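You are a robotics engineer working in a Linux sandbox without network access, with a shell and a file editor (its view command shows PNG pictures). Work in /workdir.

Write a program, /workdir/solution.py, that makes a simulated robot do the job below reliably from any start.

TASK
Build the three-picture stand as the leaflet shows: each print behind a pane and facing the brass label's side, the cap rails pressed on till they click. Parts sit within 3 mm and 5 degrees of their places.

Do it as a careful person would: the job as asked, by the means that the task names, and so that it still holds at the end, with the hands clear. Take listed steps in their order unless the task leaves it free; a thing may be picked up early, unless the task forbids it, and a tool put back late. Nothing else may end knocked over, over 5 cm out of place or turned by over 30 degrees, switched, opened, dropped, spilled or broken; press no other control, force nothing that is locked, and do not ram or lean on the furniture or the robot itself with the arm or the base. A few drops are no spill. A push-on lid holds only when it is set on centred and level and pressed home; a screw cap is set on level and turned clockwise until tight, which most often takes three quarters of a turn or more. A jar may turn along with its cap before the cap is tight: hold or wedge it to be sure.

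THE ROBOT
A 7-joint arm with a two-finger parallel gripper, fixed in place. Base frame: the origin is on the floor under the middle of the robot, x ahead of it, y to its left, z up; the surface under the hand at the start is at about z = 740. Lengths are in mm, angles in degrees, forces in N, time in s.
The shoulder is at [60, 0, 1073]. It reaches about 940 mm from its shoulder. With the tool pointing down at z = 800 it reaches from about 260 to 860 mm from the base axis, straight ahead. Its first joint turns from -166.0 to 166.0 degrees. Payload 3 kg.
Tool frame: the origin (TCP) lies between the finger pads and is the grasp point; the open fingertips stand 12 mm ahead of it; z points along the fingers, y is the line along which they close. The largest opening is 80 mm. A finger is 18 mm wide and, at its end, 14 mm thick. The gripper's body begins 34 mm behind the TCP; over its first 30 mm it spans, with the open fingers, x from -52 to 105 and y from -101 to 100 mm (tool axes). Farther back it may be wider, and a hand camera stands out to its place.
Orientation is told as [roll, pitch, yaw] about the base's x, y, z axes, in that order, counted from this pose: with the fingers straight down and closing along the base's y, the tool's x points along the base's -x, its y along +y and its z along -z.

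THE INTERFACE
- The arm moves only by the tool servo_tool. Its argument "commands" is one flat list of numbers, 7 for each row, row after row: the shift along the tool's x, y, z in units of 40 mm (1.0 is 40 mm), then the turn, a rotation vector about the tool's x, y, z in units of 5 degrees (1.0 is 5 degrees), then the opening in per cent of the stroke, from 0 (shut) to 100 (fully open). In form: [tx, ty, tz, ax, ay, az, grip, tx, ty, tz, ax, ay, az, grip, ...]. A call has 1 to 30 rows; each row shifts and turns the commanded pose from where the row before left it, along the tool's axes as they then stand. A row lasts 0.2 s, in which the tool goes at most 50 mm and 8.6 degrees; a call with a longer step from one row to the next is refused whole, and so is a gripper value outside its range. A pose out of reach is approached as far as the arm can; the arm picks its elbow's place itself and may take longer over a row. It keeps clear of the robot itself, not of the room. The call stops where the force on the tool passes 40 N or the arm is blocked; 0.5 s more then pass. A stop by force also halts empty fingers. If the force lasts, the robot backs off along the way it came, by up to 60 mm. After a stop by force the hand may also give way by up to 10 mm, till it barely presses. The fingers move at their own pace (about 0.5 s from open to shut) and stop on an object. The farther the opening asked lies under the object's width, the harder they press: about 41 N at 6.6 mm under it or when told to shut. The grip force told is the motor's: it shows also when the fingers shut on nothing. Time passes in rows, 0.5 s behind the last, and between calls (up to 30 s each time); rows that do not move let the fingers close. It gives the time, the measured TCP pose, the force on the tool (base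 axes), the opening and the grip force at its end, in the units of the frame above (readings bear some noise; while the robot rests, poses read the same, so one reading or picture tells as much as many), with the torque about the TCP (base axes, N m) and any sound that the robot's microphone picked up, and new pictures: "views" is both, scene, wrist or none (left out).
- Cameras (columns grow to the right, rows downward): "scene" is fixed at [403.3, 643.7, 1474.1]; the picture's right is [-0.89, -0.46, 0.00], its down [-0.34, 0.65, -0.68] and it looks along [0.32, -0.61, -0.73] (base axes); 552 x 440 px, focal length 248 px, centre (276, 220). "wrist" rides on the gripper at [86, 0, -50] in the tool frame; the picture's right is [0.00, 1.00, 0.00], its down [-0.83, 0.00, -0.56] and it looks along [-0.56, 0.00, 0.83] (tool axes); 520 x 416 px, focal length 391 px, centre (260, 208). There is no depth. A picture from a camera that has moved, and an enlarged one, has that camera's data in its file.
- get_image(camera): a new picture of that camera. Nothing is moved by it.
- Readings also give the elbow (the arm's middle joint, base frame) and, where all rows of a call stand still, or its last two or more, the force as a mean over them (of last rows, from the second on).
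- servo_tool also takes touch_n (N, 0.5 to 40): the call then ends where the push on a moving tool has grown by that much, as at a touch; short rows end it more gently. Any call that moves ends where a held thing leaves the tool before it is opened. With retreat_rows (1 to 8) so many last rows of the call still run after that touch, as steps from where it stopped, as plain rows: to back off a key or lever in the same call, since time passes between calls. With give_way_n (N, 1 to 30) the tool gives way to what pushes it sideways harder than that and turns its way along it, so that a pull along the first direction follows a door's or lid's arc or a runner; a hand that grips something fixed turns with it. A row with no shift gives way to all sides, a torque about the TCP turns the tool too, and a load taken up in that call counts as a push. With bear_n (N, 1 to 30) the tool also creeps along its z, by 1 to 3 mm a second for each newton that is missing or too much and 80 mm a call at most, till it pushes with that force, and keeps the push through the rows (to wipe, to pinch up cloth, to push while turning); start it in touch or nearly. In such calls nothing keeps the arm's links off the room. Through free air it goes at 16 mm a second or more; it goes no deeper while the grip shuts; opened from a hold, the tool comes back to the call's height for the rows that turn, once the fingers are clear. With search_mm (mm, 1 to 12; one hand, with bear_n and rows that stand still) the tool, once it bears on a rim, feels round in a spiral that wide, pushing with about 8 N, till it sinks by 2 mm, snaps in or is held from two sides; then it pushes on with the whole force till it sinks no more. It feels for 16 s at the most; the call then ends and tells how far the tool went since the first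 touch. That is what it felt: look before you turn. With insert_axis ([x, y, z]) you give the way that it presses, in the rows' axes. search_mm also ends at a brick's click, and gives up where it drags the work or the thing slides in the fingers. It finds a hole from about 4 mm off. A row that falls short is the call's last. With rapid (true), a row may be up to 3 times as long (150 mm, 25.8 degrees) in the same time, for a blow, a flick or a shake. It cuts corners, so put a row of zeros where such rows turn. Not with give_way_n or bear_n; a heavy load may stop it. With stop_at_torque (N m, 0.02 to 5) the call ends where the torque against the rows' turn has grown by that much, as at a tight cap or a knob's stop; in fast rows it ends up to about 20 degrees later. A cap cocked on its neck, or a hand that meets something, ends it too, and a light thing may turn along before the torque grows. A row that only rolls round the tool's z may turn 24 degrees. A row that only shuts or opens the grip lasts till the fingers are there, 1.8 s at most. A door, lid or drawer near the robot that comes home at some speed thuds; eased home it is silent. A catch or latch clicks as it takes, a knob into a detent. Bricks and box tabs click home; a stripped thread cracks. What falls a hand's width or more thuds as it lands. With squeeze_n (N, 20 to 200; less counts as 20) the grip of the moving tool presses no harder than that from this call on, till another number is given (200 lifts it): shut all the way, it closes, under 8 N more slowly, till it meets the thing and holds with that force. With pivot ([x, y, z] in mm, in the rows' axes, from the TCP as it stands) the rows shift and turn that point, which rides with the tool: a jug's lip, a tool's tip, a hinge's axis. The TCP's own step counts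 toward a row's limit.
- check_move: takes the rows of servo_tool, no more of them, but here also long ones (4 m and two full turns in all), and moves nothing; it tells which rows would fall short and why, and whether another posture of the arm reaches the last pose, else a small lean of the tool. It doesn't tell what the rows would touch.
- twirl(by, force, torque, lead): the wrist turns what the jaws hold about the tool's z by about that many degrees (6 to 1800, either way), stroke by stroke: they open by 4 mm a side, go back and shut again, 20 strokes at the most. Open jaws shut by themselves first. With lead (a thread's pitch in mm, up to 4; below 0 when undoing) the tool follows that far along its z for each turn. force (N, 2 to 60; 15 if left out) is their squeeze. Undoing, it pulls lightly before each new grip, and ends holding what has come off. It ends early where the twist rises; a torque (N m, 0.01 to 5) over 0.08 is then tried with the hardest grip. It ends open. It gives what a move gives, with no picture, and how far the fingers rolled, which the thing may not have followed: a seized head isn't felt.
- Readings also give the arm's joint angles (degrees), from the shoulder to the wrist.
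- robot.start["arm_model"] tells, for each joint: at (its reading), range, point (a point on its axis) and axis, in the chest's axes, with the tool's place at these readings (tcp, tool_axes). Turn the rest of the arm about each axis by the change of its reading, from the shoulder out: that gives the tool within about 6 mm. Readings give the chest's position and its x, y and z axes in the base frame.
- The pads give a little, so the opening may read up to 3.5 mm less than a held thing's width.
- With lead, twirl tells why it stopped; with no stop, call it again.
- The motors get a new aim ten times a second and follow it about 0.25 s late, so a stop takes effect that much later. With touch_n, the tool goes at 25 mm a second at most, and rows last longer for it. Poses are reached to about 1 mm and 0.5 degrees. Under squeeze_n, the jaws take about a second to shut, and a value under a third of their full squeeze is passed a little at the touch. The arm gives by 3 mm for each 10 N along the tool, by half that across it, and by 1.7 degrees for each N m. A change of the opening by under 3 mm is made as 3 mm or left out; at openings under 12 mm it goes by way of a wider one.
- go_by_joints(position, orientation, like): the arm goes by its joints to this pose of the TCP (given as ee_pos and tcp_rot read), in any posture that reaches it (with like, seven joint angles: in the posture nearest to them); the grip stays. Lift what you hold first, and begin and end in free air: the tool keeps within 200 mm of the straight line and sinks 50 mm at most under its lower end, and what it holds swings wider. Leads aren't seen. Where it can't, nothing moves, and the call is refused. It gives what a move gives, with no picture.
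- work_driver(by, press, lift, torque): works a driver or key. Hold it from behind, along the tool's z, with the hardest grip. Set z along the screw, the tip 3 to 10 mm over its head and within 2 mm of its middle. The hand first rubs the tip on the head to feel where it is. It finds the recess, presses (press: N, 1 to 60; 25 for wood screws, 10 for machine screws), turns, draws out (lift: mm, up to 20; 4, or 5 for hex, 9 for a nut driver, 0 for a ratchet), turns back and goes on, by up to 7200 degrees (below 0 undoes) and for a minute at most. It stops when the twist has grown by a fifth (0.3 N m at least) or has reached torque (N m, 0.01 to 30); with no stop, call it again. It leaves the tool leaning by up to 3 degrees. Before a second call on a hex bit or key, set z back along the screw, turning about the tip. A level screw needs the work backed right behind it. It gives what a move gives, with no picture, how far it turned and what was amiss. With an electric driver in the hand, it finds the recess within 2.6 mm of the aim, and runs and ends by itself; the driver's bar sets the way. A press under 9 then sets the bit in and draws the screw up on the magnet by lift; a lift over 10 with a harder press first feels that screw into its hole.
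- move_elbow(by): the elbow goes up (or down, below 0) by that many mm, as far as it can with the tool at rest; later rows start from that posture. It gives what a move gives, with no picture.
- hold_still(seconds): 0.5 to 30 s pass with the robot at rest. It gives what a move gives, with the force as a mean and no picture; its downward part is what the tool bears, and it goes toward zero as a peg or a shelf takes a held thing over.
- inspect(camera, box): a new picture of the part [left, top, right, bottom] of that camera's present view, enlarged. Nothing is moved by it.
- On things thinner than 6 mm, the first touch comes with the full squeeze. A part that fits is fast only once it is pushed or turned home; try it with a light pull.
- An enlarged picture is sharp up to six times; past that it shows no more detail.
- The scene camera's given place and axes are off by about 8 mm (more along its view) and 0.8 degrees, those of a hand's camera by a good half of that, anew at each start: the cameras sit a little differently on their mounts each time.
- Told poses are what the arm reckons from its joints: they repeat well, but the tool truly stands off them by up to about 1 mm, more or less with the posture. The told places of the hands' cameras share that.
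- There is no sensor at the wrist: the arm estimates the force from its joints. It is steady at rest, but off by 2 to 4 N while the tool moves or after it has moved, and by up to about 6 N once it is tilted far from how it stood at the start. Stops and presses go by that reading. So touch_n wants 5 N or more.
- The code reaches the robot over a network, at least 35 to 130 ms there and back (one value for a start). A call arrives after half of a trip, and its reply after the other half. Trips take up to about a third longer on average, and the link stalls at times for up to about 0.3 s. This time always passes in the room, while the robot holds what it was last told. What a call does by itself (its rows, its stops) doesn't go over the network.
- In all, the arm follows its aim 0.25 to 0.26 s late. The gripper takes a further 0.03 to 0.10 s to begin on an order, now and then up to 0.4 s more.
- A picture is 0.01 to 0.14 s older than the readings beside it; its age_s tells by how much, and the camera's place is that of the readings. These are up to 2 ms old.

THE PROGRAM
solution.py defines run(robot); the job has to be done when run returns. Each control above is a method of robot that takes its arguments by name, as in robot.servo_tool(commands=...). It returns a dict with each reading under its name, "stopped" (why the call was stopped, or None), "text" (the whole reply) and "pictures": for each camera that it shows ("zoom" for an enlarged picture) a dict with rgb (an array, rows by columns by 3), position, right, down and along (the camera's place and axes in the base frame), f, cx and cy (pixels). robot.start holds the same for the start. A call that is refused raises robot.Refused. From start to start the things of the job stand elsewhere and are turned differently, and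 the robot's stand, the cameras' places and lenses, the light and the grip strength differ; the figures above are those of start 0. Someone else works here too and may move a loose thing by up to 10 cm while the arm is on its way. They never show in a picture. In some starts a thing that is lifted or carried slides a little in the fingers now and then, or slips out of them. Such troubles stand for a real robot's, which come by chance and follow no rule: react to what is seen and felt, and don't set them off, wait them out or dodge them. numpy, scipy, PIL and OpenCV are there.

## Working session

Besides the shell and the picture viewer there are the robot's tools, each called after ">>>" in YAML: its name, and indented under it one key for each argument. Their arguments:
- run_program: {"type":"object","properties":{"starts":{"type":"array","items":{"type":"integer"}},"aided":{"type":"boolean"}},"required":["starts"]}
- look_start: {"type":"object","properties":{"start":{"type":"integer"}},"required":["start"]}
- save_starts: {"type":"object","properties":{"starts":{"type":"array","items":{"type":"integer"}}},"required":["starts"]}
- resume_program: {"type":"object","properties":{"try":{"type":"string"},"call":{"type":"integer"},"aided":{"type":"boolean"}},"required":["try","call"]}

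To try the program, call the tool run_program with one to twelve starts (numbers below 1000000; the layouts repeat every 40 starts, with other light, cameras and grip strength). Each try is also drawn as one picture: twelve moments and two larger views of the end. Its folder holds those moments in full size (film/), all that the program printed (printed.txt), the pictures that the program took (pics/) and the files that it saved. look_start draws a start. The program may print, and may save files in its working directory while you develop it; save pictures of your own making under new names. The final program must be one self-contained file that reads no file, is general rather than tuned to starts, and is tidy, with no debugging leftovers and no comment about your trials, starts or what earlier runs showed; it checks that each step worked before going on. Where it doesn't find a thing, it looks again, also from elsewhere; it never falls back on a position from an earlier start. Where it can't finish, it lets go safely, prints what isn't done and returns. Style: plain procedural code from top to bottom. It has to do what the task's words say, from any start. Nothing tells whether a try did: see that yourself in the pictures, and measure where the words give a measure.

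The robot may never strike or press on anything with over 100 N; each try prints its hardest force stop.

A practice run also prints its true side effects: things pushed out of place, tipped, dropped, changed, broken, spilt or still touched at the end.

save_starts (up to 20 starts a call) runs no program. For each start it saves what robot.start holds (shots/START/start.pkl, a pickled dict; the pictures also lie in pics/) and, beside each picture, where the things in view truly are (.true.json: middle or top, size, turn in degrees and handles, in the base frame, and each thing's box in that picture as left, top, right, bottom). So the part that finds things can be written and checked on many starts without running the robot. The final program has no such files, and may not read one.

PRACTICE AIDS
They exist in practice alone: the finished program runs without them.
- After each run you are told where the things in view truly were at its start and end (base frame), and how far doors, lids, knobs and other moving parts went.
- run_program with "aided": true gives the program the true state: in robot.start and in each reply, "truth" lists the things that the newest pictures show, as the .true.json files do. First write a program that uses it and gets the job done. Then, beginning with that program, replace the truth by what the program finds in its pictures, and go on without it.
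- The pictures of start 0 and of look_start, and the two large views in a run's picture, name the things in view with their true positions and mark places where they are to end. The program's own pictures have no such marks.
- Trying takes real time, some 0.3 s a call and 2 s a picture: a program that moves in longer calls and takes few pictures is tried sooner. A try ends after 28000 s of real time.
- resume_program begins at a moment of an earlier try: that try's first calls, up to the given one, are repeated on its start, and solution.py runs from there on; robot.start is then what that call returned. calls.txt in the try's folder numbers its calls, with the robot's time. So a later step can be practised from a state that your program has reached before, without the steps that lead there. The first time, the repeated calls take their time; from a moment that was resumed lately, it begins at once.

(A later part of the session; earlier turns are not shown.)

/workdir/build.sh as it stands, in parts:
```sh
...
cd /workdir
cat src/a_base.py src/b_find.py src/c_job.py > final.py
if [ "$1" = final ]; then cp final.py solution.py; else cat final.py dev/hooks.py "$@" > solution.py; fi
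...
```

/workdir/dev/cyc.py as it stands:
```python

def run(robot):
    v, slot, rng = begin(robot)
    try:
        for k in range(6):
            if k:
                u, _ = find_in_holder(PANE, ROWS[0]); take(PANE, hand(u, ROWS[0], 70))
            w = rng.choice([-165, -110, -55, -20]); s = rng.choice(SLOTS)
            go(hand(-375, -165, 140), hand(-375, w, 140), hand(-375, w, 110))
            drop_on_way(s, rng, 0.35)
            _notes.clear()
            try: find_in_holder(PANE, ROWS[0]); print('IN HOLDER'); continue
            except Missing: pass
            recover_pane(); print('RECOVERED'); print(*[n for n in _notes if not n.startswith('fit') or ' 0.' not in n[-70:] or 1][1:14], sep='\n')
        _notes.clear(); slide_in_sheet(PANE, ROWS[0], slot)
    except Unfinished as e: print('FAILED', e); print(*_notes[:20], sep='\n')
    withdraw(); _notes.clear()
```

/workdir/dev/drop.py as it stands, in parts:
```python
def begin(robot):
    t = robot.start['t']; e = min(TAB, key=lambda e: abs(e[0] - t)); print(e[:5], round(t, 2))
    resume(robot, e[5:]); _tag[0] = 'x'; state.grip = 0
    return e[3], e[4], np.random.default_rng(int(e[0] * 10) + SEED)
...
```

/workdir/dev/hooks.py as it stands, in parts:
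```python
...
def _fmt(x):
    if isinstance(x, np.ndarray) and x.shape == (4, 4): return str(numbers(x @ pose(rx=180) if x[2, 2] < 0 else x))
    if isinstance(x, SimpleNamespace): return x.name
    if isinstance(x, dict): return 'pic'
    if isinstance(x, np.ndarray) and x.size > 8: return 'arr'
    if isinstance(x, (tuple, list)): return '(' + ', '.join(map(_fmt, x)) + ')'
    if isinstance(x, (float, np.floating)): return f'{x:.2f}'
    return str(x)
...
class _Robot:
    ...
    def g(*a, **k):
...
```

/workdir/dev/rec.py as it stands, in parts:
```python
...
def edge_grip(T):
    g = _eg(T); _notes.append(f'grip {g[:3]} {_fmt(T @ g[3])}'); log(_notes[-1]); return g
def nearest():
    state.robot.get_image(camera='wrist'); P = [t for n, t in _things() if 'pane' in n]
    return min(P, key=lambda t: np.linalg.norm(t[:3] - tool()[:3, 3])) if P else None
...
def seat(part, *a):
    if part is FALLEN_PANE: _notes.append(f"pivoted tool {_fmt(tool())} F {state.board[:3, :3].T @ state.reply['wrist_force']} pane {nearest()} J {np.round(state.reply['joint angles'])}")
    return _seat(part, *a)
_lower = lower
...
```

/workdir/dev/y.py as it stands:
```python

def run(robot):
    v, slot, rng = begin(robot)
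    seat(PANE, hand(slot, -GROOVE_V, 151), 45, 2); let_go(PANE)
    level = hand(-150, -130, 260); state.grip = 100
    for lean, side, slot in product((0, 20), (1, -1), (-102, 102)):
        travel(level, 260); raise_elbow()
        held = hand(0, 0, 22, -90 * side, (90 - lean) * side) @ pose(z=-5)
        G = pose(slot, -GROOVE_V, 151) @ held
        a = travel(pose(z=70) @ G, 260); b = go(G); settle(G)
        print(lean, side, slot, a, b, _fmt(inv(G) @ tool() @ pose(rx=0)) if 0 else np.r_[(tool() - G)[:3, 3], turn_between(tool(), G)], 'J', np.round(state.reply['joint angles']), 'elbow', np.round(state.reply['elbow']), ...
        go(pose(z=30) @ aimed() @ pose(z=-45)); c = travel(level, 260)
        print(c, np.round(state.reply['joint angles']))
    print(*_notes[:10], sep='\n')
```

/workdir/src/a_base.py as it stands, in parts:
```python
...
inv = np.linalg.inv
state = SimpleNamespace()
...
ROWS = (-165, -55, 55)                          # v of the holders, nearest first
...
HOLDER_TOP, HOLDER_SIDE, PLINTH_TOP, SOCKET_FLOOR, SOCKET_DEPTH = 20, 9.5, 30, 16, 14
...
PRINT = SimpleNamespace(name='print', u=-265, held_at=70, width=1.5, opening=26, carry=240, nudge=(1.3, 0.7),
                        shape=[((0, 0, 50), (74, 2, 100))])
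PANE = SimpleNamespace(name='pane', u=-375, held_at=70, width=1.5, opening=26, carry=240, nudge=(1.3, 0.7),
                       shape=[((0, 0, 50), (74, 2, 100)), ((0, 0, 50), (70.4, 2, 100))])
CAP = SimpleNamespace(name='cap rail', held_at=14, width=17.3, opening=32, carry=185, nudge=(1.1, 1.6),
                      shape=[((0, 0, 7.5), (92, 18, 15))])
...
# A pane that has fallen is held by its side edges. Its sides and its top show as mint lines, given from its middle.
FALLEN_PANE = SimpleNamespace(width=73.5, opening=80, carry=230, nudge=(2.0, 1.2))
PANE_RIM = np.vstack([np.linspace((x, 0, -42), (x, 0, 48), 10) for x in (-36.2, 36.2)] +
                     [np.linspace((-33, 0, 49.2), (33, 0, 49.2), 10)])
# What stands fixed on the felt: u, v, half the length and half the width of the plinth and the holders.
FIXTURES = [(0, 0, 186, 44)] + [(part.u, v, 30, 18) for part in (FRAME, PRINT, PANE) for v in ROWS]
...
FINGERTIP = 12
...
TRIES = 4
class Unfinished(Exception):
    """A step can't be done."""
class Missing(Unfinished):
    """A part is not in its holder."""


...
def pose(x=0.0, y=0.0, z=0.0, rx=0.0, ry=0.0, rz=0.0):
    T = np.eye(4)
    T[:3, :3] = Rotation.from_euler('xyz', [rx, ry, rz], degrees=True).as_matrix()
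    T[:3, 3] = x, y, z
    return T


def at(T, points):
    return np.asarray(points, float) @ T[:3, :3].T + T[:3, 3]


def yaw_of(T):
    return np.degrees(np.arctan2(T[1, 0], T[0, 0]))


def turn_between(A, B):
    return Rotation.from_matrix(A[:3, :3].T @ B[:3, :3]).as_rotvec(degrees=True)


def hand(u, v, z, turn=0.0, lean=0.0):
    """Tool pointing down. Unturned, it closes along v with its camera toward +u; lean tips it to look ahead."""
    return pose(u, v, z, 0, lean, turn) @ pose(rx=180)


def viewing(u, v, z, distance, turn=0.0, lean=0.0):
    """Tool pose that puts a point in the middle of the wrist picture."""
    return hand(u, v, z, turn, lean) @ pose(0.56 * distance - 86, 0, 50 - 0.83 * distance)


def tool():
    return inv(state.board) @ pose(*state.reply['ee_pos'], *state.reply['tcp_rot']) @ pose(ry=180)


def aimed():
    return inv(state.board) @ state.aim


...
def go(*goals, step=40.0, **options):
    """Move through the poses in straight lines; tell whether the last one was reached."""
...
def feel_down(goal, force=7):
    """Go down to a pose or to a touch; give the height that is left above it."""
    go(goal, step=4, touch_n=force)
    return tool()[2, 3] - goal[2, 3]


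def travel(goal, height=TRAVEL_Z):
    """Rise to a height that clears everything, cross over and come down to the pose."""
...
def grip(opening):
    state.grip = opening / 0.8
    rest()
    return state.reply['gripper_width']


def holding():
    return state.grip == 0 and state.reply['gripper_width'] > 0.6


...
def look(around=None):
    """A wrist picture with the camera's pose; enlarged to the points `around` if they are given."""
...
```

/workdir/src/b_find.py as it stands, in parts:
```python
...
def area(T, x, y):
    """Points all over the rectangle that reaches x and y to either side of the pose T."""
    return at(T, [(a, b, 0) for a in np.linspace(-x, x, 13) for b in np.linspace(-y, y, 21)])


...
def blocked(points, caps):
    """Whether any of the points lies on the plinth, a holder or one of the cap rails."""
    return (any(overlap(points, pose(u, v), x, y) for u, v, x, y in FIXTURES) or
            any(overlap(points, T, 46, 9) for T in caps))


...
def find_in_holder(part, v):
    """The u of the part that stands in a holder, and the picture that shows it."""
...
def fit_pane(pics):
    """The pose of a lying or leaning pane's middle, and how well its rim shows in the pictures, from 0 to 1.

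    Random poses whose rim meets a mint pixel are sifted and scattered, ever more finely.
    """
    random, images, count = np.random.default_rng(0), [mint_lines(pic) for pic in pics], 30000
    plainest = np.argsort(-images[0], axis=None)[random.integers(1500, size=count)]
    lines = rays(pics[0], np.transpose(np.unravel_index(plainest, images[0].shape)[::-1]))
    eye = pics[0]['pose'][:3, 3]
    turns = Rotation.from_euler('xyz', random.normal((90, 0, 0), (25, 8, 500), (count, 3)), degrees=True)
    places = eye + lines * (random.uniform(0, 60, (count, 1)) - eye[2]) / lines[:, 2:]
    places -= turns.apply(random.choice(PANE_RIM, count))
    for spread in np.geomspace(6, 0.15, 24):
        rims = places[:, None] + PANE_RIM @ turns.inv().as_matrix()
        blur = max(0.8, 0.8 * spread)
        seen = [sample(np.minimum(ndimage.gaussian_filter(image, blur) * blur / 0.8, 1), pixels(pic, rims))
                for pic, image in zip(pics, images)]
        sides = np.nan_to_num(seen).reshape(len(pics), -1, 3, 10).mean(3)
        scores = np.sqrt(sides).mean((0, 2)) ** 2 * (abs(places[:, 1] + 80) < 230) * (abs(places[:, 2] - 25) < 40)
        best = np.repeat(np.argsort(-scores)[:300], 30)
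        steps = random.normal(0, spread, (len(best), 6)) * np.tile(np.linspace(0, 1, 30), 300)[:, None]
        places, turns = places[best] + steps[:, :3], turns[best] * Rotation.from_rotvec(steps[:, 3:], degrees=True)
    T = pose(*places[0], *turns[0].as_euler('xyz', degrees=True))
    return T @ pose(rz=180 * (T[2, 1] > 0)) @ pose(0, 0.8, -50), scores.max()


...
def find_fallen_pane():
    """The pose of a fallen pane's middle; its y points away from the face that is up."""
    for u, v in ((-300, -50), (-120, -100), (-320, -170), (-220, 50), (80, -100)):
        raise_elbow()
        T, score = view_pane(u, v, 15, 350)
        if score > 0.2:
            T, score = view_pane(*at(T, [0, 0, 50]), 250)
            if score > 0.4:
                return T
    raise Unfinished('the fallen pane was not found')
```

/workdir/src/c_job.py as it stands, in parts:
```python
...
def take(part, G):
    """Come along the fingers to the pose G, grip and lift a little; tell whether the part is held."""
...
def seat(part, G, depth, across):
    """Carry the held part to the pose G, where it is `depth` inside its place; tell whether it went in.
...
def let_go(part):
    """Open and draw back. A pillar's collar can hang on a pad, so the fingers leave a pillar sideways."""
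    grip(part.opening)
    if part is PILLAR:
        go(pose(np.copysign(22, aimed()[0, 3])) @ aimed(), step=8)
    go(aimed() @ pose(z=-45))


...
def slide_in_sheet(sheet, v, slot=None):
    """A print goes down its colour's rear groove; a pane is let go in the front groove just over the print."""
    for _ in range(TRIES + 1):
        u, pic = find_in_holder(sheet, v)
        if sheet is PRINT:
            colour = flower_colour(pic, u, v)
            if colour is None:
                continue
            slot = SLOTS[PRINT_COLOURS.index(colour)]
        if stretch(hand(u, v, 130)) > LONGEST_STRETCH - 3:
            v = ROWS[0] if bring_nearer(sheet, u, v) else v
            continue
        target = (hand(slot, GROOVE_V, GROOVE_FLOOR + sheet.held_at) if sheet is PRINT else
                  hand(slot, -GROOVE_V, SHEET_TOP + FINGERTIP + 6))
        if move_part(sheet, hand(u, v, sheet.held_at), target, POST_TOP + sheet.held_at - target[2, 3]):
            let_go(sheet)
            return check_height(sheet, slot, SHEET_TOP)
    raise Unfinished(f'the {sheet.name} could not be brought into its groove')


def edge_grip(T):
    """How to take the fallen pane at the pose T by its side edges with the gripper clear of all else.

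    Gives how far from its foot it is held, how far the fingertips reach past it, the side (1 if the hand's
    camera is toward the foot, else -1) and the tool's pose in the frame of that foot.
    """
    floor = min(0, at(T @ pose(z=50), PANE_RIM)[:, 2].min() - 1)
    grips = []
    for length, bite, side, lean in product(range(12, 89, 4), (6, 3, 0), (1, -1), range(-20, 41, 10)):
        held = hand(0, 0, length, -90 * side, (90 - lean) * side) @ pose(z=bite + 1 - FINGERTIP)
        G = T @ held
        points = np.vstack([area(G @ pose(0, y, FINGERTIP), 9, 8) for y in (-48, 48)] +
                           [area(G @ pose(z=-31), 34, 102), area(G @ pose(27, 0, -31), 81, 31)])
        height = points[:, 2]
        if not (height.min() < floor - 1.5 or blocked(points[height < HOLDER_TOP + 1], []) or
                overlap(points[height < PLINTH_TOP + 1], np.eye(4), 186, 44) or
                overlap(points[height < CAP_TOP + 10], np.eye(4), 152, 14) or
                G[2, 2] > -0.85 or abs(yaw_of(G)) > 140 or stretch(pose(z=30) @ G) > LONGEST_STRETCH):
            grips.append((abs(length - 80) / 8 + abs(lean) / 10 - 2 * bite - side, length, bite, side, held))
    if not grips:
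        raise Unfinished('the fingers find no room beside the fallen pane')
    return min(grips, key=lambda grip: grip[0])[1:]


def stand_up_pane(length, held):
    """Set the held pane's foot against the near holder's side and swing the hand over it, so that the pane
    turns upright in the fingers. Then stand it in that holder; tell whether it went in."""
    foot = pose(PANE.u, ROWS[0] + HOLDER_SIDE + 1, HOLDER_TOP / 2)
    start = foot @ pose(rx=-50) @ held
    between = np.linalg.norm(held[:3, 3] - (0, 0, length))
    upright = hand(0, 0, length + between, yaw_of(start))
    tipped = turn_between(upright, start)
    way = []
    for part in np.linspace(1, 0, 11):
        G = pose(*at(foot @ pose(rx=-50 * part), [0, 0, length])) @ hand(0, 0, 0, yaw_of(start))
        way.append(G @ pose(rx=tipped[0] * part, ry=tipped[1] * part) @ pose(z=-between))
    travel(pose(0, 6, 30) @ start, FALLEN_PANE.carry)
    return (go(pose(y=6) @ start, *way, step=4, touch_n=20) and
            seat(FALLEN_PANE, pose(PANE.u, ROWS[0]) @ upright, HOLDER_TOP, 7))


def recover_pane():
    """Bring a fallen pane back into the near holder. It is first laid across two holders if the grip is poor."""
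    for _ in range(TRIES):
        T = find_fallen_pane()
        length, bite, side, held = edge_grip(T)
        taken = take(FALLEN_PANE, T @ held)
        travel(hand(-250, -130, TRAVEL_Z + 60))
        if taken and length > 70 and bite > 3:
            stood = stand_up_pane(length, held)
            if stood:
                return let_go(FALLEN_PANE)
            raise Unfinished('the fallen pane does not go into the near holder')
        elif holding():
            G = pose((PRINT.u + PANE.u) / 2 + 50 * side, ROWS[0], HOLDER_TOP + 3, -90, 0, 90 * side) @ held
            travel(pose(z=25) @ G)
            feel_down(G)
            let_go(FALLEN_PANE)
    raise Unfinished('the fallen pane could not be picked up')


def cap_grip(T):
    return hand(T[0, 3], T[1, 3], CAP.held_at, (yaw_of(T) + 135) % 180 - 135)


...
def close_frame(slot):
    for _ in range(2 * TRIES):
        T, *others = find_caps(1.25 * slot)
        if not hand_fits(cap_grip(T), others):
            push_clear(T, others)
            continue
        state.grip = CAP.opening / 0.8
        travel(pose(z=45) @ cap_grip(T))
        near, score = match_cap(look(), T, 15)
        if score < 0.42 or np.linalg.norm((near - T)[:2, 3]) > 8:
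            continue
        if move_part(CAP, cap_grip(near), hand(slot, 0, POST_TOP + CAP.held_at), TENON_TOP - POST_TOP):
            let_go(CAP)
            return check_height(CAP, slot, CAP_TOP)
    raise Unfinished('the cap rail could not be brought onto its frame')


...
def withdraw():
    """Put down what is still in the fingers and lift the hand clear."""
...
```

>>> resume_program:
  try: "061_start145"
  call: 195
  aided: true

```text
start 145: the program ran to its end; ended at 545 s after 156 calls; force stops 0; side effects: none; picture: runs/080_start145/film.png
truly, at the start (base frame, mm): grooved gilt frame middle [613.0, 288.0, 808.0], turned -45.0 degrees; red flower print middle [161.0, 586.0, 799.0], turned -45.0 degrees; acrylic pane middle [161.0, 741.0, 799.0], turned -45.0 degrees; grooved gilt frame middle [535.0, 210.0, 808.0], turned -45.0 degrees; blue flower print middle [84.0, 508.0, 799.0], turned -45.0 degrees; acrylic pane middle [84.0, 664.0, 799.0], turned -45.0 degrees; grooved gilt frame middle [457.0, 132.0, 808.0], turned -45.0 degrees; yellow flower print middle [239.0, 664.0, 799.0], turned -45.0 degrees; acrylic pane middle [6.0, 586.0, 799.0], turned -45.0 degrees; brass pillar middle [670.0, 189.0, 810.0], turned -45.0 degrees; brass pillar middle [599.0, 118.0, 810.0], turned -45.0 degrees; cap rail middle [196.0, 422.0, 756.0], turned -41.0 degrees; cap rail middle [284.0, 334.0, 756.0], turned -48.0 degrees; cap rail middle [383.0, 252.0, 756.0], turned -16.0 degrees; mantel job board middle [348.0, 397.0, 754.0], turned -45.0 degrees; walnut plinth middle [387.0, 436.0, 764.0], turned -45.0 degrees
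truly, at the end (base frame, mm): grooved gilt frame middle [315.0, 509.0, 824.0], turned -45.0 degrees; red flower print middle [317.0, 510.0, 832.0], turned -45.0 degrees; acrylic pane middle [161.0, 618.0, 764.0], turned -133.0 degrees; grooved gilt frame middle [387.0, 437.0, 824.0], turned -45.0 degrees; blue flower print middle [389.0, 438.0, 832.0], turned -45.0 degrees; acrylic pane middle [385.0, 435.0, 832.0], turned -45.0 degrees; grooved gilt frame middle [459.0, 365.0, 824.0], turned -45.0 degrees; yellow flower print middle [461.0, 366.0, 832.0], turned -45.0 degrees; acrylic pane middle [313.0, 507.0, 832.0], turned -45.0 degrees; brass pillar middle [670.0, 189.0, 810.0], turned -45.0 degrees; brass pillar middle [599.0, 118.0, 810.0], turned -45.0 degrees; cap rail middle [196.0, 422.0, 756.0], turned -41.0 degrees; cap rail middle [284.0, 334.0, 756.0], turned -48.0 degrees; cap rail middle [383.0, 252.0, 756.0], turned -16.0 degrees; mantel job board middle [348.0, 397.0, 754.0], turned -45.0 degrees; walnut plinth middle [387.0, 436.0, 764.0], turned -45.0 degrees
(310.6, '061_start145', 195, 55, 102) 310.6
dropped at row 5 of 11
RECOVERED
fit [-299.9   30.4   16.7] foot -92 yaw -1.7 tilt 71.9 roll 0.0 0.80 [array([-300.3,   29.4,   14.8,   -1.9,   72. ])]
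grip (88, 6, 1) [-298.8   66.7   33.5    0.    -1.9  -91.7]
take True w 73.1 tool [-298.7   66.8   57.2    0.    -2.2  -91.6] pane [-299.6   30.1   39.8   -1.9   72. ]
pivoted tool [-376.  -154.4  103.8   -0.1    0.3  -90. ] F [-0.8  3.9  1.1] pane [-375.8 -152.4   57.8   -0.9    3. ] J [ 58.  33.  38. 116. -31.  41.  70.]
lowered 1.8 tool [-376.4 -165.5   94.8   -0.3   -0.2  -89.5] pane [-375.8 -163.7   48.8    0.1    3. ]
dropped at row 8 of 14
IN HOLDER
dropped at row 3 of 11
IN HOLDER
dropped at row 10 of 16
IN HOLDER
dropped at row 4 of 14
IN HOLDER
dropped at row 6 of 15
IN HOLDER
FAILED no pane was found in its holder
t529 sheet take False
```

>>> resume_program:
  try: "061_start144"
  call: 231
  aided: true

```text
start 144: the program ran to its end; ended at 892 s after 394 calls; force stops 0; side effects: trio pane0 is still touched; picture: runs/081_start144/film.png
truly, at the start (base frame, mm): grooved gilt frame middle [719.0, 394.0, 808.0], turned -45.0 degrees; red flower print middle [268.0, 692.0, 799.0], turned -45.0 degrees; acrylic pane middle [268.0, 847.0, 799.0], turned -45.0 degrees; grooved gilt frame middle [641.0, 316.0, 808.0], turned -45.0 degrees; blue flower print middle [190.0, 614.0, 799.0], turned -45.0 degrees; acrylic pane middle [190.0, 770.0, 799.0], turned -45.0 degrees; grooved gilt frame middle [564.0, 238.0, 808.0], turned -45.0 degrees; yellow flower print middle [345.0, 770.0, 799.0], turned -45.0 degrees; acrylic pane middle [112.0, 692.0, 799.0], turned -45.0 degrees; brass pillar middle [776.0, 295.0, 810.0], turned -45.0 degrees; brass pillar middle [705.0, 224.0, 810.0], turned -45.0 degrees; cap rail middle [302.0, 528.0, 756.0], turned -41.0 degrees; cap rail middle [390.0, 460.0, 756.0], turned -178.0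 degrees; cap rail middle [462.0, 360.0, 756.0], turned -14.0 degrees
truly, at the end (base frame, mm): grooved gilt frame middle [421.0, 615.0, 824.0], turned -45.0 degrees; red flower print middle [422.0, 616.0, 832.0], turned -45.0 degrees; acrylic pane middle [388.0, 440.0, 967.0], turned -7.0 degrees; grooved gilt frame middle [493.0, 543.0, 824.0], turned -45.0 degrees; blue flower print middle [494.0, 545.0, 832.0], turned -45.0 degrees; acrylic pane middle [491.0, 541.0, 832.0], turned -45.0 degrees; grooved gilt frame middle [565.0, 470.0, 824.0], turned -45.0 degrees; yellow flower print middle [567.0, 472.0, 832.0], turned -45.0 degrees; acrylic pane middle [419.0, 613.0, 832.0], turned -45.0 degrees; cap rail middle [302.0, 528.0, 756.0], turned -41.0 degrees; cap rail middle [390.0, 460.0, 756.0], turned -178.0 degrees; cap rail middle [462.0, 360.0, 756.0], turned -14.0 degrees; mantel job board middle [454.0, 504.0, 754.0], turned -45.0 degrees; walnut plinth middle [493.0, 542.0, 764.0], turned -45.0 degrees; leaflet middle [686.0, 727.0, 873.0], turned -57.0 degrees
(376.3, '061_start144', 231, 55, 102) 376.3
dropped at row 7 of 17
RECOVERED
fit [-246.3  -79.3   15.9] foot -90 yaw 0.3 tilt 72.3 roll -0.3 0.75 [array([-246.4,  -80. ,   15.9,   -0. ,   72. ])]
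grip (44, 6, 1) [-246.3  -86.6   18.8   -0.3   17.7  -89.8]
take True w 72.9 tool [-245.8  -86.9   43.6   -0.3   18.   -90. ] pane [-245.7  -79.3   40.9   -0.    72. ]
fit [-320.7 -165.    21.4] foot -0 yaw -90.1 tilt 90.8 roll 0.5 0.84 [array([-320.7, -165.5,   20.9,  -90. ,   90. ])]
fit [-320.7 -165.3   21. ] foot 0 yaw -89.8 tilt 89.9 roll 0.4 0.86 [array([-320.7, -165.5,   20.9,  -90. ,   90. ])]
grip (80, 6, 1) [-350.7 -165.4   26.     0.4    0.1    0.2]
take True w 72.9 tool [-350.1 -165.9   50.7    0.6   -0.1   -0. ] pane [-320.7 -165.5   45.9  -90.    90. ]
pivoted tool [-374.1 -153.    95.8   -0.     0.9  -90.1] F [2.2 4.7 0.8] pane [-374.4 -151.3   59.9   -0.     4. ] J [78. 43.  9. 91. -9. 47. 46.]
lowered 0.4 tool [-374.8 -165.1   85.4    0.     0.1  -90. ] pane [-374.4 -162.7   49.9   -0.     3. ]
dropped at row 5 of 17
FAILED the fallen pane does not go into the near holder
fit [-316.1  -96.    13.3] foot -90 yaw -0.3 tilt 76.2 roll -0.0 0.71 [array([-316.4,  -96.2,   12.9,   -0. ,   76. ])]
fit [-316.2  -96.3   13.3] foot -90 yaw -0.3 tilt 75.9 roll -0.1 0.78 [array([-316.4,  -96.2,   12.9,   -0. ,   76. ])]
grip (60, 6, 1) [-316.2  -87.8   20.6   -0.1   14.1  -90.3]
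take True w 72.9 tool [-315.3  -88.1   44.8    0.3   14.   -90.2] pane [-315.   -96.2   38.9   -0.    76. ]
fit [-319.1 -164.7   21.4] foot -0 yaw -90.2 tilt 90.9 roll 0.2 0.84 [array([-318.6, -164.8,   20.9,  -90. ,   90. ])]
fit [-318.9 -165.2   21.4] foot -0 yaw -90.1 tilt 90.2 roll 0.2 0.87 [array([-318.6, -164.8,   20.9,  -90. ,   90. ])]
grip (80, 6, 1) [-348.9 -165.2   26.2    0.2   -0.2   -0.1]
take True w 72.9 tool [-349.2 -164.8   51.     0.1   -0.3   -0.2] pane [-318.6 -164.8   44.9  -90.    90. ]
pivoted tool [-375.5 -154.4   95.1    0.4    0.3  -89.8] F [0.3 3.4 0. ] pane [-373.7 -150.6   57.9   -7.     3. ] J [ 70.  44.  18.  90. -17.  49.  50.]
t640 x lower 23.64
lowered 23.6 tool [-374.4 -165.3  108.6   -0.     0.   -89.8] pane [-373.  -161.2   70.9   -7.     2. ]
t644 x lower 23.84
t646 x lower 23.74
t649 x lower 23.84
t651 x lower 23.74
t653 x lower 23.64
t655 x lower 23.74
t661 x lower 23.64
t663 x lower 23.64
t666 x lower 23.74
```

```bash
cd /workdir && python3 - <<'E'
def sub(path, old, new):
    s=open(path).read(); assert s.count(old)==1,(path,old,s.count(old)); open(path,'w').write(s.replace(old,new))
A,B,C='src/a_base.py','src/b_find.py','src/c_job.py'
s=open(C).read()
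i,j=s.index('def stand_up_pane'),s.index('def cap_grip')
s=s[:i]+'''def stand_up_pane(length, held):
    """Turn the held pane upright and stand it in the near holder; tell whether it went in.

    With its foot against the holder's side, the pane turns in the fingers as the hand swings over it.
    """
    foot = pose(PANE.u, ROWS[0] + HOLDER_SIDE + 1, HOLDER_TOP / 2)
    start, pivot = foot @ pose(rx=-50) @ held, at(inv(held), [0, 0, length])
    upright = hand(0, 0, 0, yaw_of(start))
    tipped = turn_between(upright, start)
    swing = [pose(*at(foot @ pose(rx=-50 * rest), [0, 0, length])) @ upright @ pose(0, 0, 0, *tipped * rest) @
             pose(*-pivot) for rest in np.linspace(1, 0, 11)]
    travel(pose(0, 6, 30) @ start, FALLEN_PANE.carry)
    go(pose(y=6) @ start, *swing, step=4, touch_n=20)
    # It also shifts in the fingers, so its foot is set on the felt and looked at.
    go(pose(y=40) @ swing[-1])
    feel_down(pose(0, 40, -25) @ swing[-1])
    T, score = match_edges(look(), pose(PANE.u, foot[1, 3] + 40), PANE_FOOT, (3, 12, 12))
    return score > 0.3 and seat(FALLEN_PANE, pose(PANE.u, ROWS[0]) @ inv(T) @ tool(), HOLDER_TOP, 5)


def recover_pane():
    """Bring a fallen pane back into the near holder. After a poor grip it is laid across two holders first."""
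    for _ in range(TRIES + 1):
        T = find_fallen_pane()
        length, bite, side, held = edge_grip(T)
        taken = take(FALLEN_PANE, T @ held)
        travel(hand(-250, -130, FALLEN_PANE.carry), FALLEN_PANE.carry)
        if taken and length > 70 and bite > 3:
            if stand_up_pane(length, held):
                return let_go(FALLEN_PANE)
            if holding():
                raise Unfinished('the fallen pane does not go into the near holder')
        elif holding():
            G = pose((PRINT.u + PANE.u) / 2 + 50 * side, ROWS[0], HOLDER_TOP + 3, -90, 0, 90 * side) @ held
            travel(pose(z=25) @ G)
            feel_down(G)
            let_go(FALLEN_PANE)
    raise Unfinished('the fallen pane could not be picked up')


'''+s[j:]
open(C,'w').write(s)
sub(C,"raise Unfinished(f'the {sheet.name} could not be brought into its groove')","raise Missing(f'the {sheet.name} could not be brought from its holder into its groove')")
sub(C,"""        let_go(CAP)
    travel(hand(0, -150, 255, -45))""","""        grip(min(state.reply['gripper_width'] + 20, 80))
    travel(hand(0, -150, 255, -45))""")
sub(A,"A part is not in its holder.","A part can't be had from its holder.")
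sub(A,"# What stands fixed","PANE_FOOT = np.array([[[x, 0, 1], [x, 0, 25]] for x in (-37, -35.2, 35.2, 37)] +\n                     [[[x, 0, 0], [x + 22, 0, 0]] for x in (-33, -11, 11)])\n# What stands fixed")
sub(A,"nudge=(2.0, 1.2)","nudge=(2.0, 1.0)")
sub(B,'''The pose of a lying or leaning pane's middle, and how''','''The pose of a lying or leaning pane's foot, and how''')
sub(B,'''The pose of a fallen pane's middle;''','''The pose of a fallen pane's foot;''')
E
python3 - <<'E'
s=open('/workdir/dev/rec.py').read()
s=s.replace('''    if part is FALLEN_PANE: _notes.append(f"pivoted tool {_fmt(tool())} F {state.board[:3, :3].T @ state.reply['wrist_force']} pane {nearest()} J {np.round(state.reply['joint angles'])}")
''','''    if part is FALLEN_PANE: _notes.append(f"pivoted foot {_fmt(_last[0])} tool {_fmt(tool())} pane {nearest()}")
''')
s+='''
_last = [None]; _me = match_edges
def match_edges(*a):
    _last[0] = _me(*a); return _last[0]
'''
open('/workdir/dev/rec.py','w').write(s)
s=open('/workdir/dev/cyc.py').read()
s=s.replace('''            try: find_in_holder(PANE, ROWS[0]); print('IN HOLDER'); continue
            except Missing: pass
''','''            travel(viewing(-375, -165, 60, 250, -90, 10)); P = nearest()
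            if P is not None and abs(P[1] + 165) < 6 and P[4] < 8: print('IN HOLDER'); continue
''').replace('''print(*[n for n in _notes if not n.startswith('fit') or ' 0.' not in n[-70:] or 1][1:14], sep='\\n')''','''print(*[n for n, m in zip(_notes, _notes[1:] + ['']) if not m.startswith('fit') or not n.startswith('fit')][:14], sep='\\n')''')
open('/workdir/dev/cyc.py','w').write(s)
E
./build.sh dev/res.py dev/tab.py dev/drop.py dev/rec.py dev/cyc.py
```

```text
938 final.py
```

>>> resume_program:
  try: "061_start144"
  call: 231
  aided: true

```text
start 144: the program ran to its end; ended at 689 s after 220 calls; force stops 0; side effects: none; picture: runs/082_start144/film.png
truly, at the start (base frame, mm): grooved gilt frame middle [719.0, 394.0, 808.0], turned -45.0 degrees; red flower print middle [268.0, 692.0, 799.0], turned -45.0 degrees; acrylic pane middle [268.0, 847.0, 799.0], turned -45.0 degrees; grooved gilt frame middle [641.0, 316.0, 808.0], turned -45.0 degrees; blue flower print middle [190.0, 614.0, 799.0], turned -45.0 degrees; acrylic pane middle [190.0, 770.0, 799.0], turned -45.0 degrees; grooved gilt frame middle [564.0, 238.0, 808.0], turned -45.0 degrees; yellow flower print middle [345.0, 770.0, 799.0], turned -45.0 degrees; acrylic pane middle [112.0, 692.0, 799.0], turned -45.0 degrees; brass pillar middle [776.0, 295.0, 810.0], turned -45.0 degrees; brass pillar middle [705.0, 224.0, 810.0], turned -45.0 degrees; cap rail middle [302.0, 528.0, 756.0], turned -41.0 degrees; cap rail middle [390.0, 460.0, 756.0], turned -178.0 degrees; cap rail middle [462.0, 360.0, 756.0], turned -14.0 degrees
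truly, at the end (base frame, mm): grooved gilt frame middle [421.0, 615.0, 824.0], turned -45.0 degrees; red flower print middle [422.0, 616.0, 832.0], turned -45.0 degrees; acrylic pane middle [121.0, 706.0, 767.0], turned -45.0 degrees; grooved gilt frame middle [493.0, 543.0, 824.0], turned -45.0 degrees; blue flower print middle [494.0, 545.0, 832.0], turned -45.0 degrees; acrylic pane middle [491.0, 541.0, 832.0], turned -45.0 degrees; grooved gilt frame middle [565.0, 470.0, 824.0], turned -45.0 degrees; yellow flower print middle [567.0, 472.0, 832.0], turned -45.0 degrees; acrylic pane middle [419.0, 613.0, 832.0], turned -45.0 degrees; cap rail middle [302.0, 528.0, 756.0], turned -41.0 degrees; cap rail middle [390.0, 460.0, 756.0], turned -178.0 degrees; cap rail middle [462.0, 360.0, 756.0], turned -14.0 degrees; mantel job board middle [454.0, 503.0, 754.0], turned -45.0 degrees; walnut plinth middle [493.0, 542.0, 764.0], turned -45.0 degrees; leaflet middle [686.0, 727.0, 873.0], turned -57.0 degrees
([-246.4,  -80. ,   15.9,   -0. ,   72. ])]
grip (44, 6, 1) [-246.3  -86.5   19.2   -0.4   17.6  -89.8]
take True w 72.9 tool [-246.   -86.6   43.3   -0.3   17.7  -89.8] pane [-246.4  -80.    40.9   -0.    72. ]
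fit [-319.6 -164.2   20.7] foot 0 yaw -89.9 tilt 90.2 roll 0.5 0.88 [array([-319.3, -164.1,   20.9,  -90. ,   90. ])]
grip (80, 6, 1) [-349.7 -164.3   25.6    0.5   -0.2    0.1]
take True w 72.9 tool [-349.7 -164.    50.6    0.7   -0.2   -0.2] pane [-319.3 -164.1   46.9  -90.    90. ]
pivoted foot ([-374.6 -116.7    0.     0.     0.     0.2], 0.38) tool [-374.5 -113.9   85.3    0.3    0.4  -90.1] pane [-374.4 -113.2   49.9   -0.     5. ]
t497 x lower 4.50
lowered 4.5 tool [-374.8 -162.4   89.8    0.5    0.6  -90.3] pane [-374.4 -161.2   53.9   -0.     5. ]
dropped at row 5 of 17
RECOVERED
fit [-265.3  -82.6   16. ] foot -90 yaw -0.2 tilt 72.8 roll -0.0 0.76 [array([-265.5,  -82.1,   15.9,   -0. ,   73. ])]
grip (80, 6, 1) [-265.2  -55.4   29.7   -0.    17.2  -90.2]
take True w 72.9 tool [-265.4  -55.9   55.     0.2   17.3  -90.1] pane [-265.5  -82.1   40.9   -0.    73. ]
pivoted foot ([-375.7 -115.7    0.     0.     0.     3.6], 0.41) tool [-375.  -114.5   87.7    0.3    0.   -90. ] pane [-375.8 -111.7   49.9    2.     5. ]
t589 x lower 16.60
lowered 16.6 tool [-375.  -163.2  104.3    0.3   -0.3  -92.7] pane [-375.1 -160.5   66.9   -1.     5. ]
t593 x lower 19.90
t595 x lower 19.10
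t597 x lower 19.70
t600 x lower 19.80
t602 x lower 18.80
t604 x lower 19.90
t607 x lower 20.10
t610 x lower 18.80
FAILED no pane was found in its holder
fit [-265.5  -82.6   15.8] foot -90 yaw -0.2 tilt 73.1 roll -0.0 0.69 [array([-265.5,  -82.1,   15.9,   -0. ,   73. ])]
fit [-265.3  -82.6   16. ] foot -90 yaw -0.2 tilt 72.8 roll -0.0 0.76 [array([-265.5,  -82.1,   15.9,   -0. ,   73. ])]
grip (80, 6, 1) [-265.2  -55.4   29.7   -0.    17.2  -90.2]
take True w 72.9 tool [-265.4  -55.9   55.     0.2   17.3  -90.1] pane [-265.5  -82.1   40.9   -0.    73. ]
pivoted foot ([-375.7 -115.7    0.     0.     0.     3.6], 0.41) tool [-375.  -114.5   87.7    0.3    0.   -90. ] pane [-375.8 -111.7   49.9    2.     5. ]
t589 x lower 16.60
lowered 16.6 tool [-375.  -163.2  104.3    0.3   -0.3  -92.7] pane [-375.1 -160.5   66.9   -1.     5. ]
t593 x lower 19.90
t595 x lower 19.10
t597 x lower 19.70
t600 x lower 19.80
t602 x lower 18.80
t604 x lower 19.90
t607 x lower 20.10
t610 x lower 18.80
t613 x lower 19.10
t616 x lower 19.90
t619 x lower 18.40
t621 x lower 19.60
t625 x lower 19.70
```

>>> resume_program:
  try: "061_start145"
  call: 195
  aided: true

```text
start 145: the program ran to its end; ended at 482 s after 108 calls; force stops 0; side effects: none; picture: runs/083_start145/film.png
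truly, at the start (base frame, mm): grooved gilt frame middle [613.0, 288.0, 808.0], turned -45.0 degrees; red flower print middle [161.0, 586.0, 799.0], turned -45.0 degrees; acrylic pane middle [161.0, 741.0, 799.0], turned -45.0 degrees; grooved gilt frame middle [535.0, 210.0, 808.0], turned -45.0 degrees; blue flower print middle [84.0, 508.0, 799.0], turned -45.0 degrees; acrylic pane middle [84.0, 664.0, 799.0], turned -45.0 degrees; grooved gilt frame middle [457.0, 132.0, 808.0], turned -45.0 degrees; yellow flower print middle [239.0, 664.0, 799.0], turned -45.0 degrees; acrylic pane middle [6.0, 586.0, 799.0], turned -45.0 degrees; brass pillar middle [670.0, 189.0, 810.0], turned -45.0 degrees; brass pillar middle [599.0, 118.0, 810.0], turned -45.0 degrees; cap rail middle [196.0, 422.0, 756.0], turned -41.0 degrees; cap rail middle [284.0, 334.0, 756.0], turned -48.0 degrees; cap rail middle [383.0, 252.0, 756.0], turned -16.0 degrees; mantel job board middle [348.0, 397.0, 754.0], turned -45.0 degrees; walnut plinth middle [387.0, 436.0, 764.0], turned -45.0 degrees
truly, at the end (base frame, mm): grooved gilt frame middle [315.0, 509.0, 824.0], turned -45.0 degrees; red flower print middle [317.0, 510.0, 832.0], turned -45.0 degrees; acrylic pane middle [167.0, 609.0, 765.0], turned -135.0 degrees; grooved gilt frame middle [387.0, 437.0, 824.0], turned -45.0 degrees; blue flower print middle [389.0, 438.0, 832.0], turned -45.0 degrees; acrylic pane middle [385.0, 435.0, 832.0], turned -45.0 degrees; grooved gilt frame middle [459.0, 365.0, 824.0], turned -45.0 degrees; yellow flower print middle [461.0, 366.0, 832.0], turned -45.0 degrees; acrylic pane middle [313.0, 507.0, 832.0], turned -45.0 degrees; brass pillar middle [670.0, 189.0, 810.0], turned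 -45.0 degrees; brass pillar middle [599.0, 118.0, 810.0], turned -45.0 degrees; cap rail middle [196.0, 422.0, 756.0], turned -41.0 degrees; cap rail middle [284.0, 334.0, 756.0], turned -48.0 degrees; cap rail middle [383.0, 252.0, 756.0], turned -16.0 degrees; mantel job board middle [348.0, 397.0, 754.0], turned -45.0 degrees; walnut plinth middle [387.0, 436.0, 764.0], turned -45.0 degrees
(310.6, '061_start145', 195, 55, 102) 310.6
dropped at row 5 of 11
RECOVERED
fit [-299.9   30.5   16.5] foot -92 yaw -1.5 tilt 72.0 roll -0.1 0.81 [array([-300.3,   29.4,   14.8,   -1.9,   72. ])]
grip (44, 6, 1) [-300.1   23.2   19.4   -0.1   18.   -91.5]
take True w 73.0 tool [-299.2   22.5   44.3   -0.1   17.9  -91.8] pane [-298.9   29.4   39.8   -1.9   73. ]
fit [-320.9 -164.2   20.7] foot -0 yaw -90.1 tilt 89.9 roll 0.8 0.88 [array([-320.6, -165. ,   19.8,  -89.9,   90. ])]
grip (80, 6, 1) [-350.9 -164.2   25.7    0.8    0.1   -0.1]
take True w 72.8 tool [-351.1 -164.2   49.9    0.6    0.2   -0.2] pane [-320.6 -165.    44.8  -89.9   90. ]
pivoted foot ([-374.5 -115.9    0.     0.     0.    -0.4], 0.41) tool [-375.1 -114.    86.3    0.1   -0.2  -90.2] pane [-375.1 -113.5   48.8   -0.9    5. ]
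lowered 2.2 tool [-375.9 -163.4   88.5   -0.1    0.2  -89.4] pane [-375.8 -162.3   50.8    0.1    5. ]
dropped at row 8 of 14
FAILED the fingers find no room beside the fallen pane
fit [-278.1  -33.2   15.5] foot 1 yaw -89.1 tilt 89.5 roll -23.1 0.89 [array([-277.6,  -34.2,   14.8,  -89.9,   90. ])]
fit [-278.   -33.5   16.3] foot 1 yaw -89.5 tilt 90.0 roll -22.8 0.93 [array([-277.6,  -34.2,   14.8,  -89.9,   90. ])]
```

```bash
cd /workdir && python3 - <<'E'
def sub(path, old, new):
    s=open(path).read(); assert s.count(old)==1,(path,old,s.count(old)); open(path,'w').write(s.replace(old,new))
A,B,C='src/a_base.py','src/b_find.py','src/c_job.py'
sub(C,"np.linspace(1, 0, 11)]","np.linspace(1, -0.08, 12)]")
sub(C,'''    if not grips:
        raise Unfinished('the fingers find no room beside the fallen pane')
    return min(grips, key=lambda grip: grip[0])[1:]
''','''    return min(grips, key=lambda grip: grip[0])[1:] if grips else None


def push_pane(T):
    """Push a fallen pane that can't be gripped by its lowest edge, up onto what it rests on."""
    middle = at(T, [0, 0, 50])
    edges = sorted(at(T, [(-37, 0, 50), (37, 0, 50), (0, 0, 0), (0, 0, 100)]), key=lambda edge: edge[2])
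    for edge in edges:
        turn = np.degrees(np.arctan2(*(middle - edge)[1::-1]))
        line = pose(*edge[:2], rz=turn)
        if abs(T[2, 1]) > 0.8 and not blocked(area(line @ pose(-16), 8, 15), []):
            start, end = (hand(*at(line, [x, 0, FINGERTIP]), (turn + 135) % 180 - 135) for x in (-16, 13))
            state.grip = 0
            travel(pose(z=35) @ start)
            if feel_down(pose(z=-12) @ start) < 15:
                go(pose(*(end - start)[:3, 3]) @ aimed(), step=4, touch_n=15)
            return go(pose(z=45) @ aimed())
    raise Unfinished('the fingers find no room beside the fallen pane')
''')
sub(C,'''        length, bite, side, held = edge_grip(T)
''','''        way = edge_grip(T)
        if way is None:
            push_pane(T)
            continue
        length, bite, side, held = way
''')
sub(C,"for _ in range(TRIES + 1):\n        T = find_fallen_pane()","for _ in range(2 * TRIES):\n        T = find_fallen_pane()")
s=open('dev/rec.py').read()
s=s.replace("_notes.append(f'grip {g[:3]} {_fmt(T @ g[3])}')","_notes.append(f'grip {g[:3]} {_fmt(T @ g[3])}' if g else 'NO GRIP')")
open('dev/rec.py','w').write(s)
E
cat > dev/put.py <<'E'

def flat(u, v, z, foot): return pose(u, v, z, -90, 0, foot + 90) @ pose(z=-50)
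def show(): print(*[n for n, m in zip(_notes, _notes[1:] + ['']) if not m.startswith('fit') or not n.startswith('fit')][:16], sep='\n'); _notes.clear()
def run(robot):
    v, slot, rng = begin(robot)
    try:
        for k, (u, v, z, foot) in enumerate(PLACES):
            if k:
                x, _ = find_in_holder(PANE, ROWS[0]); take(PANE, hand(x, ROWS[0], 70))
            # set it on its foot and let it topple the wanted way
            T = pose(u, v, z, 0, 0, foot + 90) @ pose(y=-50) @ pose(rx=-22)
            G = T @ hand(0, 0, 70)
            if not -135 < yaw_of(G) < 100: G = G @ pose(rz=180)
            travel(pose(z=25) @ G, 240); feel_down(pose(z=-25) @ G); go(pose(z=1) @ aimed()); grip(60); go(aimed() @ pose(z=-60))
            _notes.clear(); print('== placed', (u, v, foot))
            recover_pane(); show()
        _notes.clear(); slide_in_sheet(PANE, ROWS[0], slot)
    except Unfinished as e: print('FAILED', e); show()
    withdraw(); _notes.clear()
E
echo "PLACES = [(-280, -33, 0, 0), (-290, -110, 0, 180), (-280, -110, 0, 0)]" > dev/y.py
./build.sh dev/res.py dev/tab.py dev/drop.py dev/rec.py dev/put.py dev/y.py
```

```text
957 final.py
```

>>> resume_program:
  try: "061_start145"
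  call: 195
  aided: true

```text
start 145: the program ran to its end; ended at 606 s after 229 calls; force stops 0; side effects: none; picture: runs/084_start145/film.png
truly, at the start (base frame, mm): grooved gilt frame middle [613.0, 288.0, 808.0], turned -45.0 degrees; red flower print middle [161.0, 586.0, 799.0], turned -45.0 degrees; acrylic pane middle [161.0, 741.0, 799.0], turned -45.0 degrees; grooved gilt frame middle [535.0, 210.0, 808.0], turned -45.0 degrees; blue flower print middle [84.0, 508.0, 799.0], turned -45.0 degrees; acrylic pane middle [84.0, 664.0, 799.0], turned -45.0 degrees; grooved gilt frame middle [457.0, 132.0, 808.0], turned -45.0 degrees; yellow flower print middle [239.0, 664.0, 799.0], turned -45.0 degrees; acrylic pane middle [6.0, 586.0, 799.0], turned -45.0 degrees; brass pillar middle [670.0, 189.0, 810.0], turned -45.0 degrees; brass pillar middle [599.0, 118.0, 810.0], turned -45.0 degrees; cap rail middle [196.0, 422.0, 756.0], turned -41.0 degrees; cap rail middle [284.0, 334.0, 756.0], turned -48.0 degrees; cap rail middle [383.0, 252.0, 756.0], turned -16.0 degrees; mantel job board middle [348.0, 397.0, 754.0], turned -45.0 degrees; walnut plinth middle [387.0, 436.0, 764.0], turned -45.0 degrees
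truly, at the end (base frame, mm): grooved gilt frame middle [315.0, 509.0, 824.0], turned -45.0 degrees; red flower print middle [317.0, 511.0, 832.0], turned -45.0 degrees; acrylic pane middle [239.0, 294.0, 750.0], turned -50.0 degrees; grooved gilt frame middle [387.0, 437.0, 824.0], turned -45.0 degrees; blue flower print middle [389.0, 438.0, 832.0], turned -45.0 degrees; acrylic pane middle [385.0, 435.0, 832.0], turned -45.0 degrees; grooved gilt frame middle [459.0, 365.0, 824.0], turned -45.0 degrees; yellow flower print middle [461.0, 366.0, 832.0], turned -45.0 degrees; acrylic pane middle [313.0, 507.0, 832.0], turned -45.0 degrees; brass pillar middle [670.0, 189.0, 810.0], turned -45.0 degrees; brass pillar middle [599.0, 118.0, 810.0], turned -45.0 degrees; cap rail middle [196.0, 422.0, 756.0], turned -41.0 degrees; cap rail middle [284.0, 334.0, 756.0], turned -48.0 degrees; cap rail middle [382.0, 252.0, 756.0], turned -16.0 degrees; mantel job board middle [348.0, 397.0, 754.0], turned -45.0 degrees; walnut plinth middle [387.0, 436.0, 764.0], turned -45.0 degrees
(310.6, '061_start145', 195, 55, 102) 310.6
== placed (-280, -33, 0)
FAILED the fallen pane does not go into the near holder
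fit [-256.4  -31.9   17. ] foot 11 yaw -77.5 tilt 86.3 roll -18.4 0.90 [array([-255.7,  -32.1,   14.8,  -77.9,   86. ])]
grip (80, 0, 1) [-285.8  -34.2   29.4  -18.4    3.7   11.2]
take True w 72.8 tool [-285.1  -34.5   53.8  -18.2    3.7   11.7] pane [-255.   -32.8   39.8  -76.9   86. ]
fit [-318.8 -165.4   21.4] foot -0 yaw -90.0 tilt 90.1 roll 0.3 0.88 [array([-318.5, -165.8,   19.8,  -89.9,   90. ])]
grip (80, 6, 1) [-348.9 -165.4   26.4    0.3   -0.1   -0. ]
take True w 72.8 tool [-348.6 -164.8   51.6    0.3    0.    -0. ] pane [-317.8 -165.    44.8  -89.9   90. ]
pivoted foot ([-371.5 -113.     0.     0.     0.    -0.8], 0.42) tool [-374.5 -119.2   87.7   -0.1   -3.   -89.8] pane [-373.7 -114.9   49.8   -3.9    2. ]
t432 x lower 18.70
lowered 18.7 tool [-378.1 -171.7  106.4    0.1   -2.8  -88.8] pane [-377.2 -167.9   68.8   -2.9    2. ]
t436 x lower 19.80
t439 x lower 18.50
t442 x lower 19.20
t444 x lower 18.50
t447 x lower 18.90
t449 x lower 19.60
t451 x lower 19.80
```

```bash
cd /workdir && ls && wc -l src/*.py good_v4.py && cat build.sh && ls dev && ls runs | tail -8
```

```text
__pycache__
build.sh
dev
final.py
good_v2.py
good_v3.py
good_v4.py
lay.py
lay2.py
pics
runs
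shots
solution.py
src
src_v1
src_v4
start0
  286 src/a_base.py
  299 src/b_find.py
  372 src/c_job.py
  803 good_v4.py
 1760 total
#!/bin/sh
cd /workdir
cat src/a_base.py src/b_find.py src/c_job.py > final.py
if [ "$1" = final ]; then cp final.py solution.py; else cat final.py dev/hooks.py "$@" > solution.py; fi
python3 -m py_compile solution.py && wc -l final.py
base.py
board.py
cal.py
cal122.py
cal125.py
cal84.py
calx.py
caps.py
core.py
cyc.py
drop.py
e1.py
e2.py
e3.py
e4.py
e5.py
fallen.py
grips.py
grips2.py
hooks.py
mint.py
mkcal.py
mkres.py
mktab.py
mont.py
nud.py
off.py
planview.py
put.py
rec.py
remeas.py
res.py
show.py
tab.py
truth.py
vis.py
x.py
y.py
077_start144
078_start146
079_start145
080_start145
081_start144
082_start144
083_start145
084_start145
```

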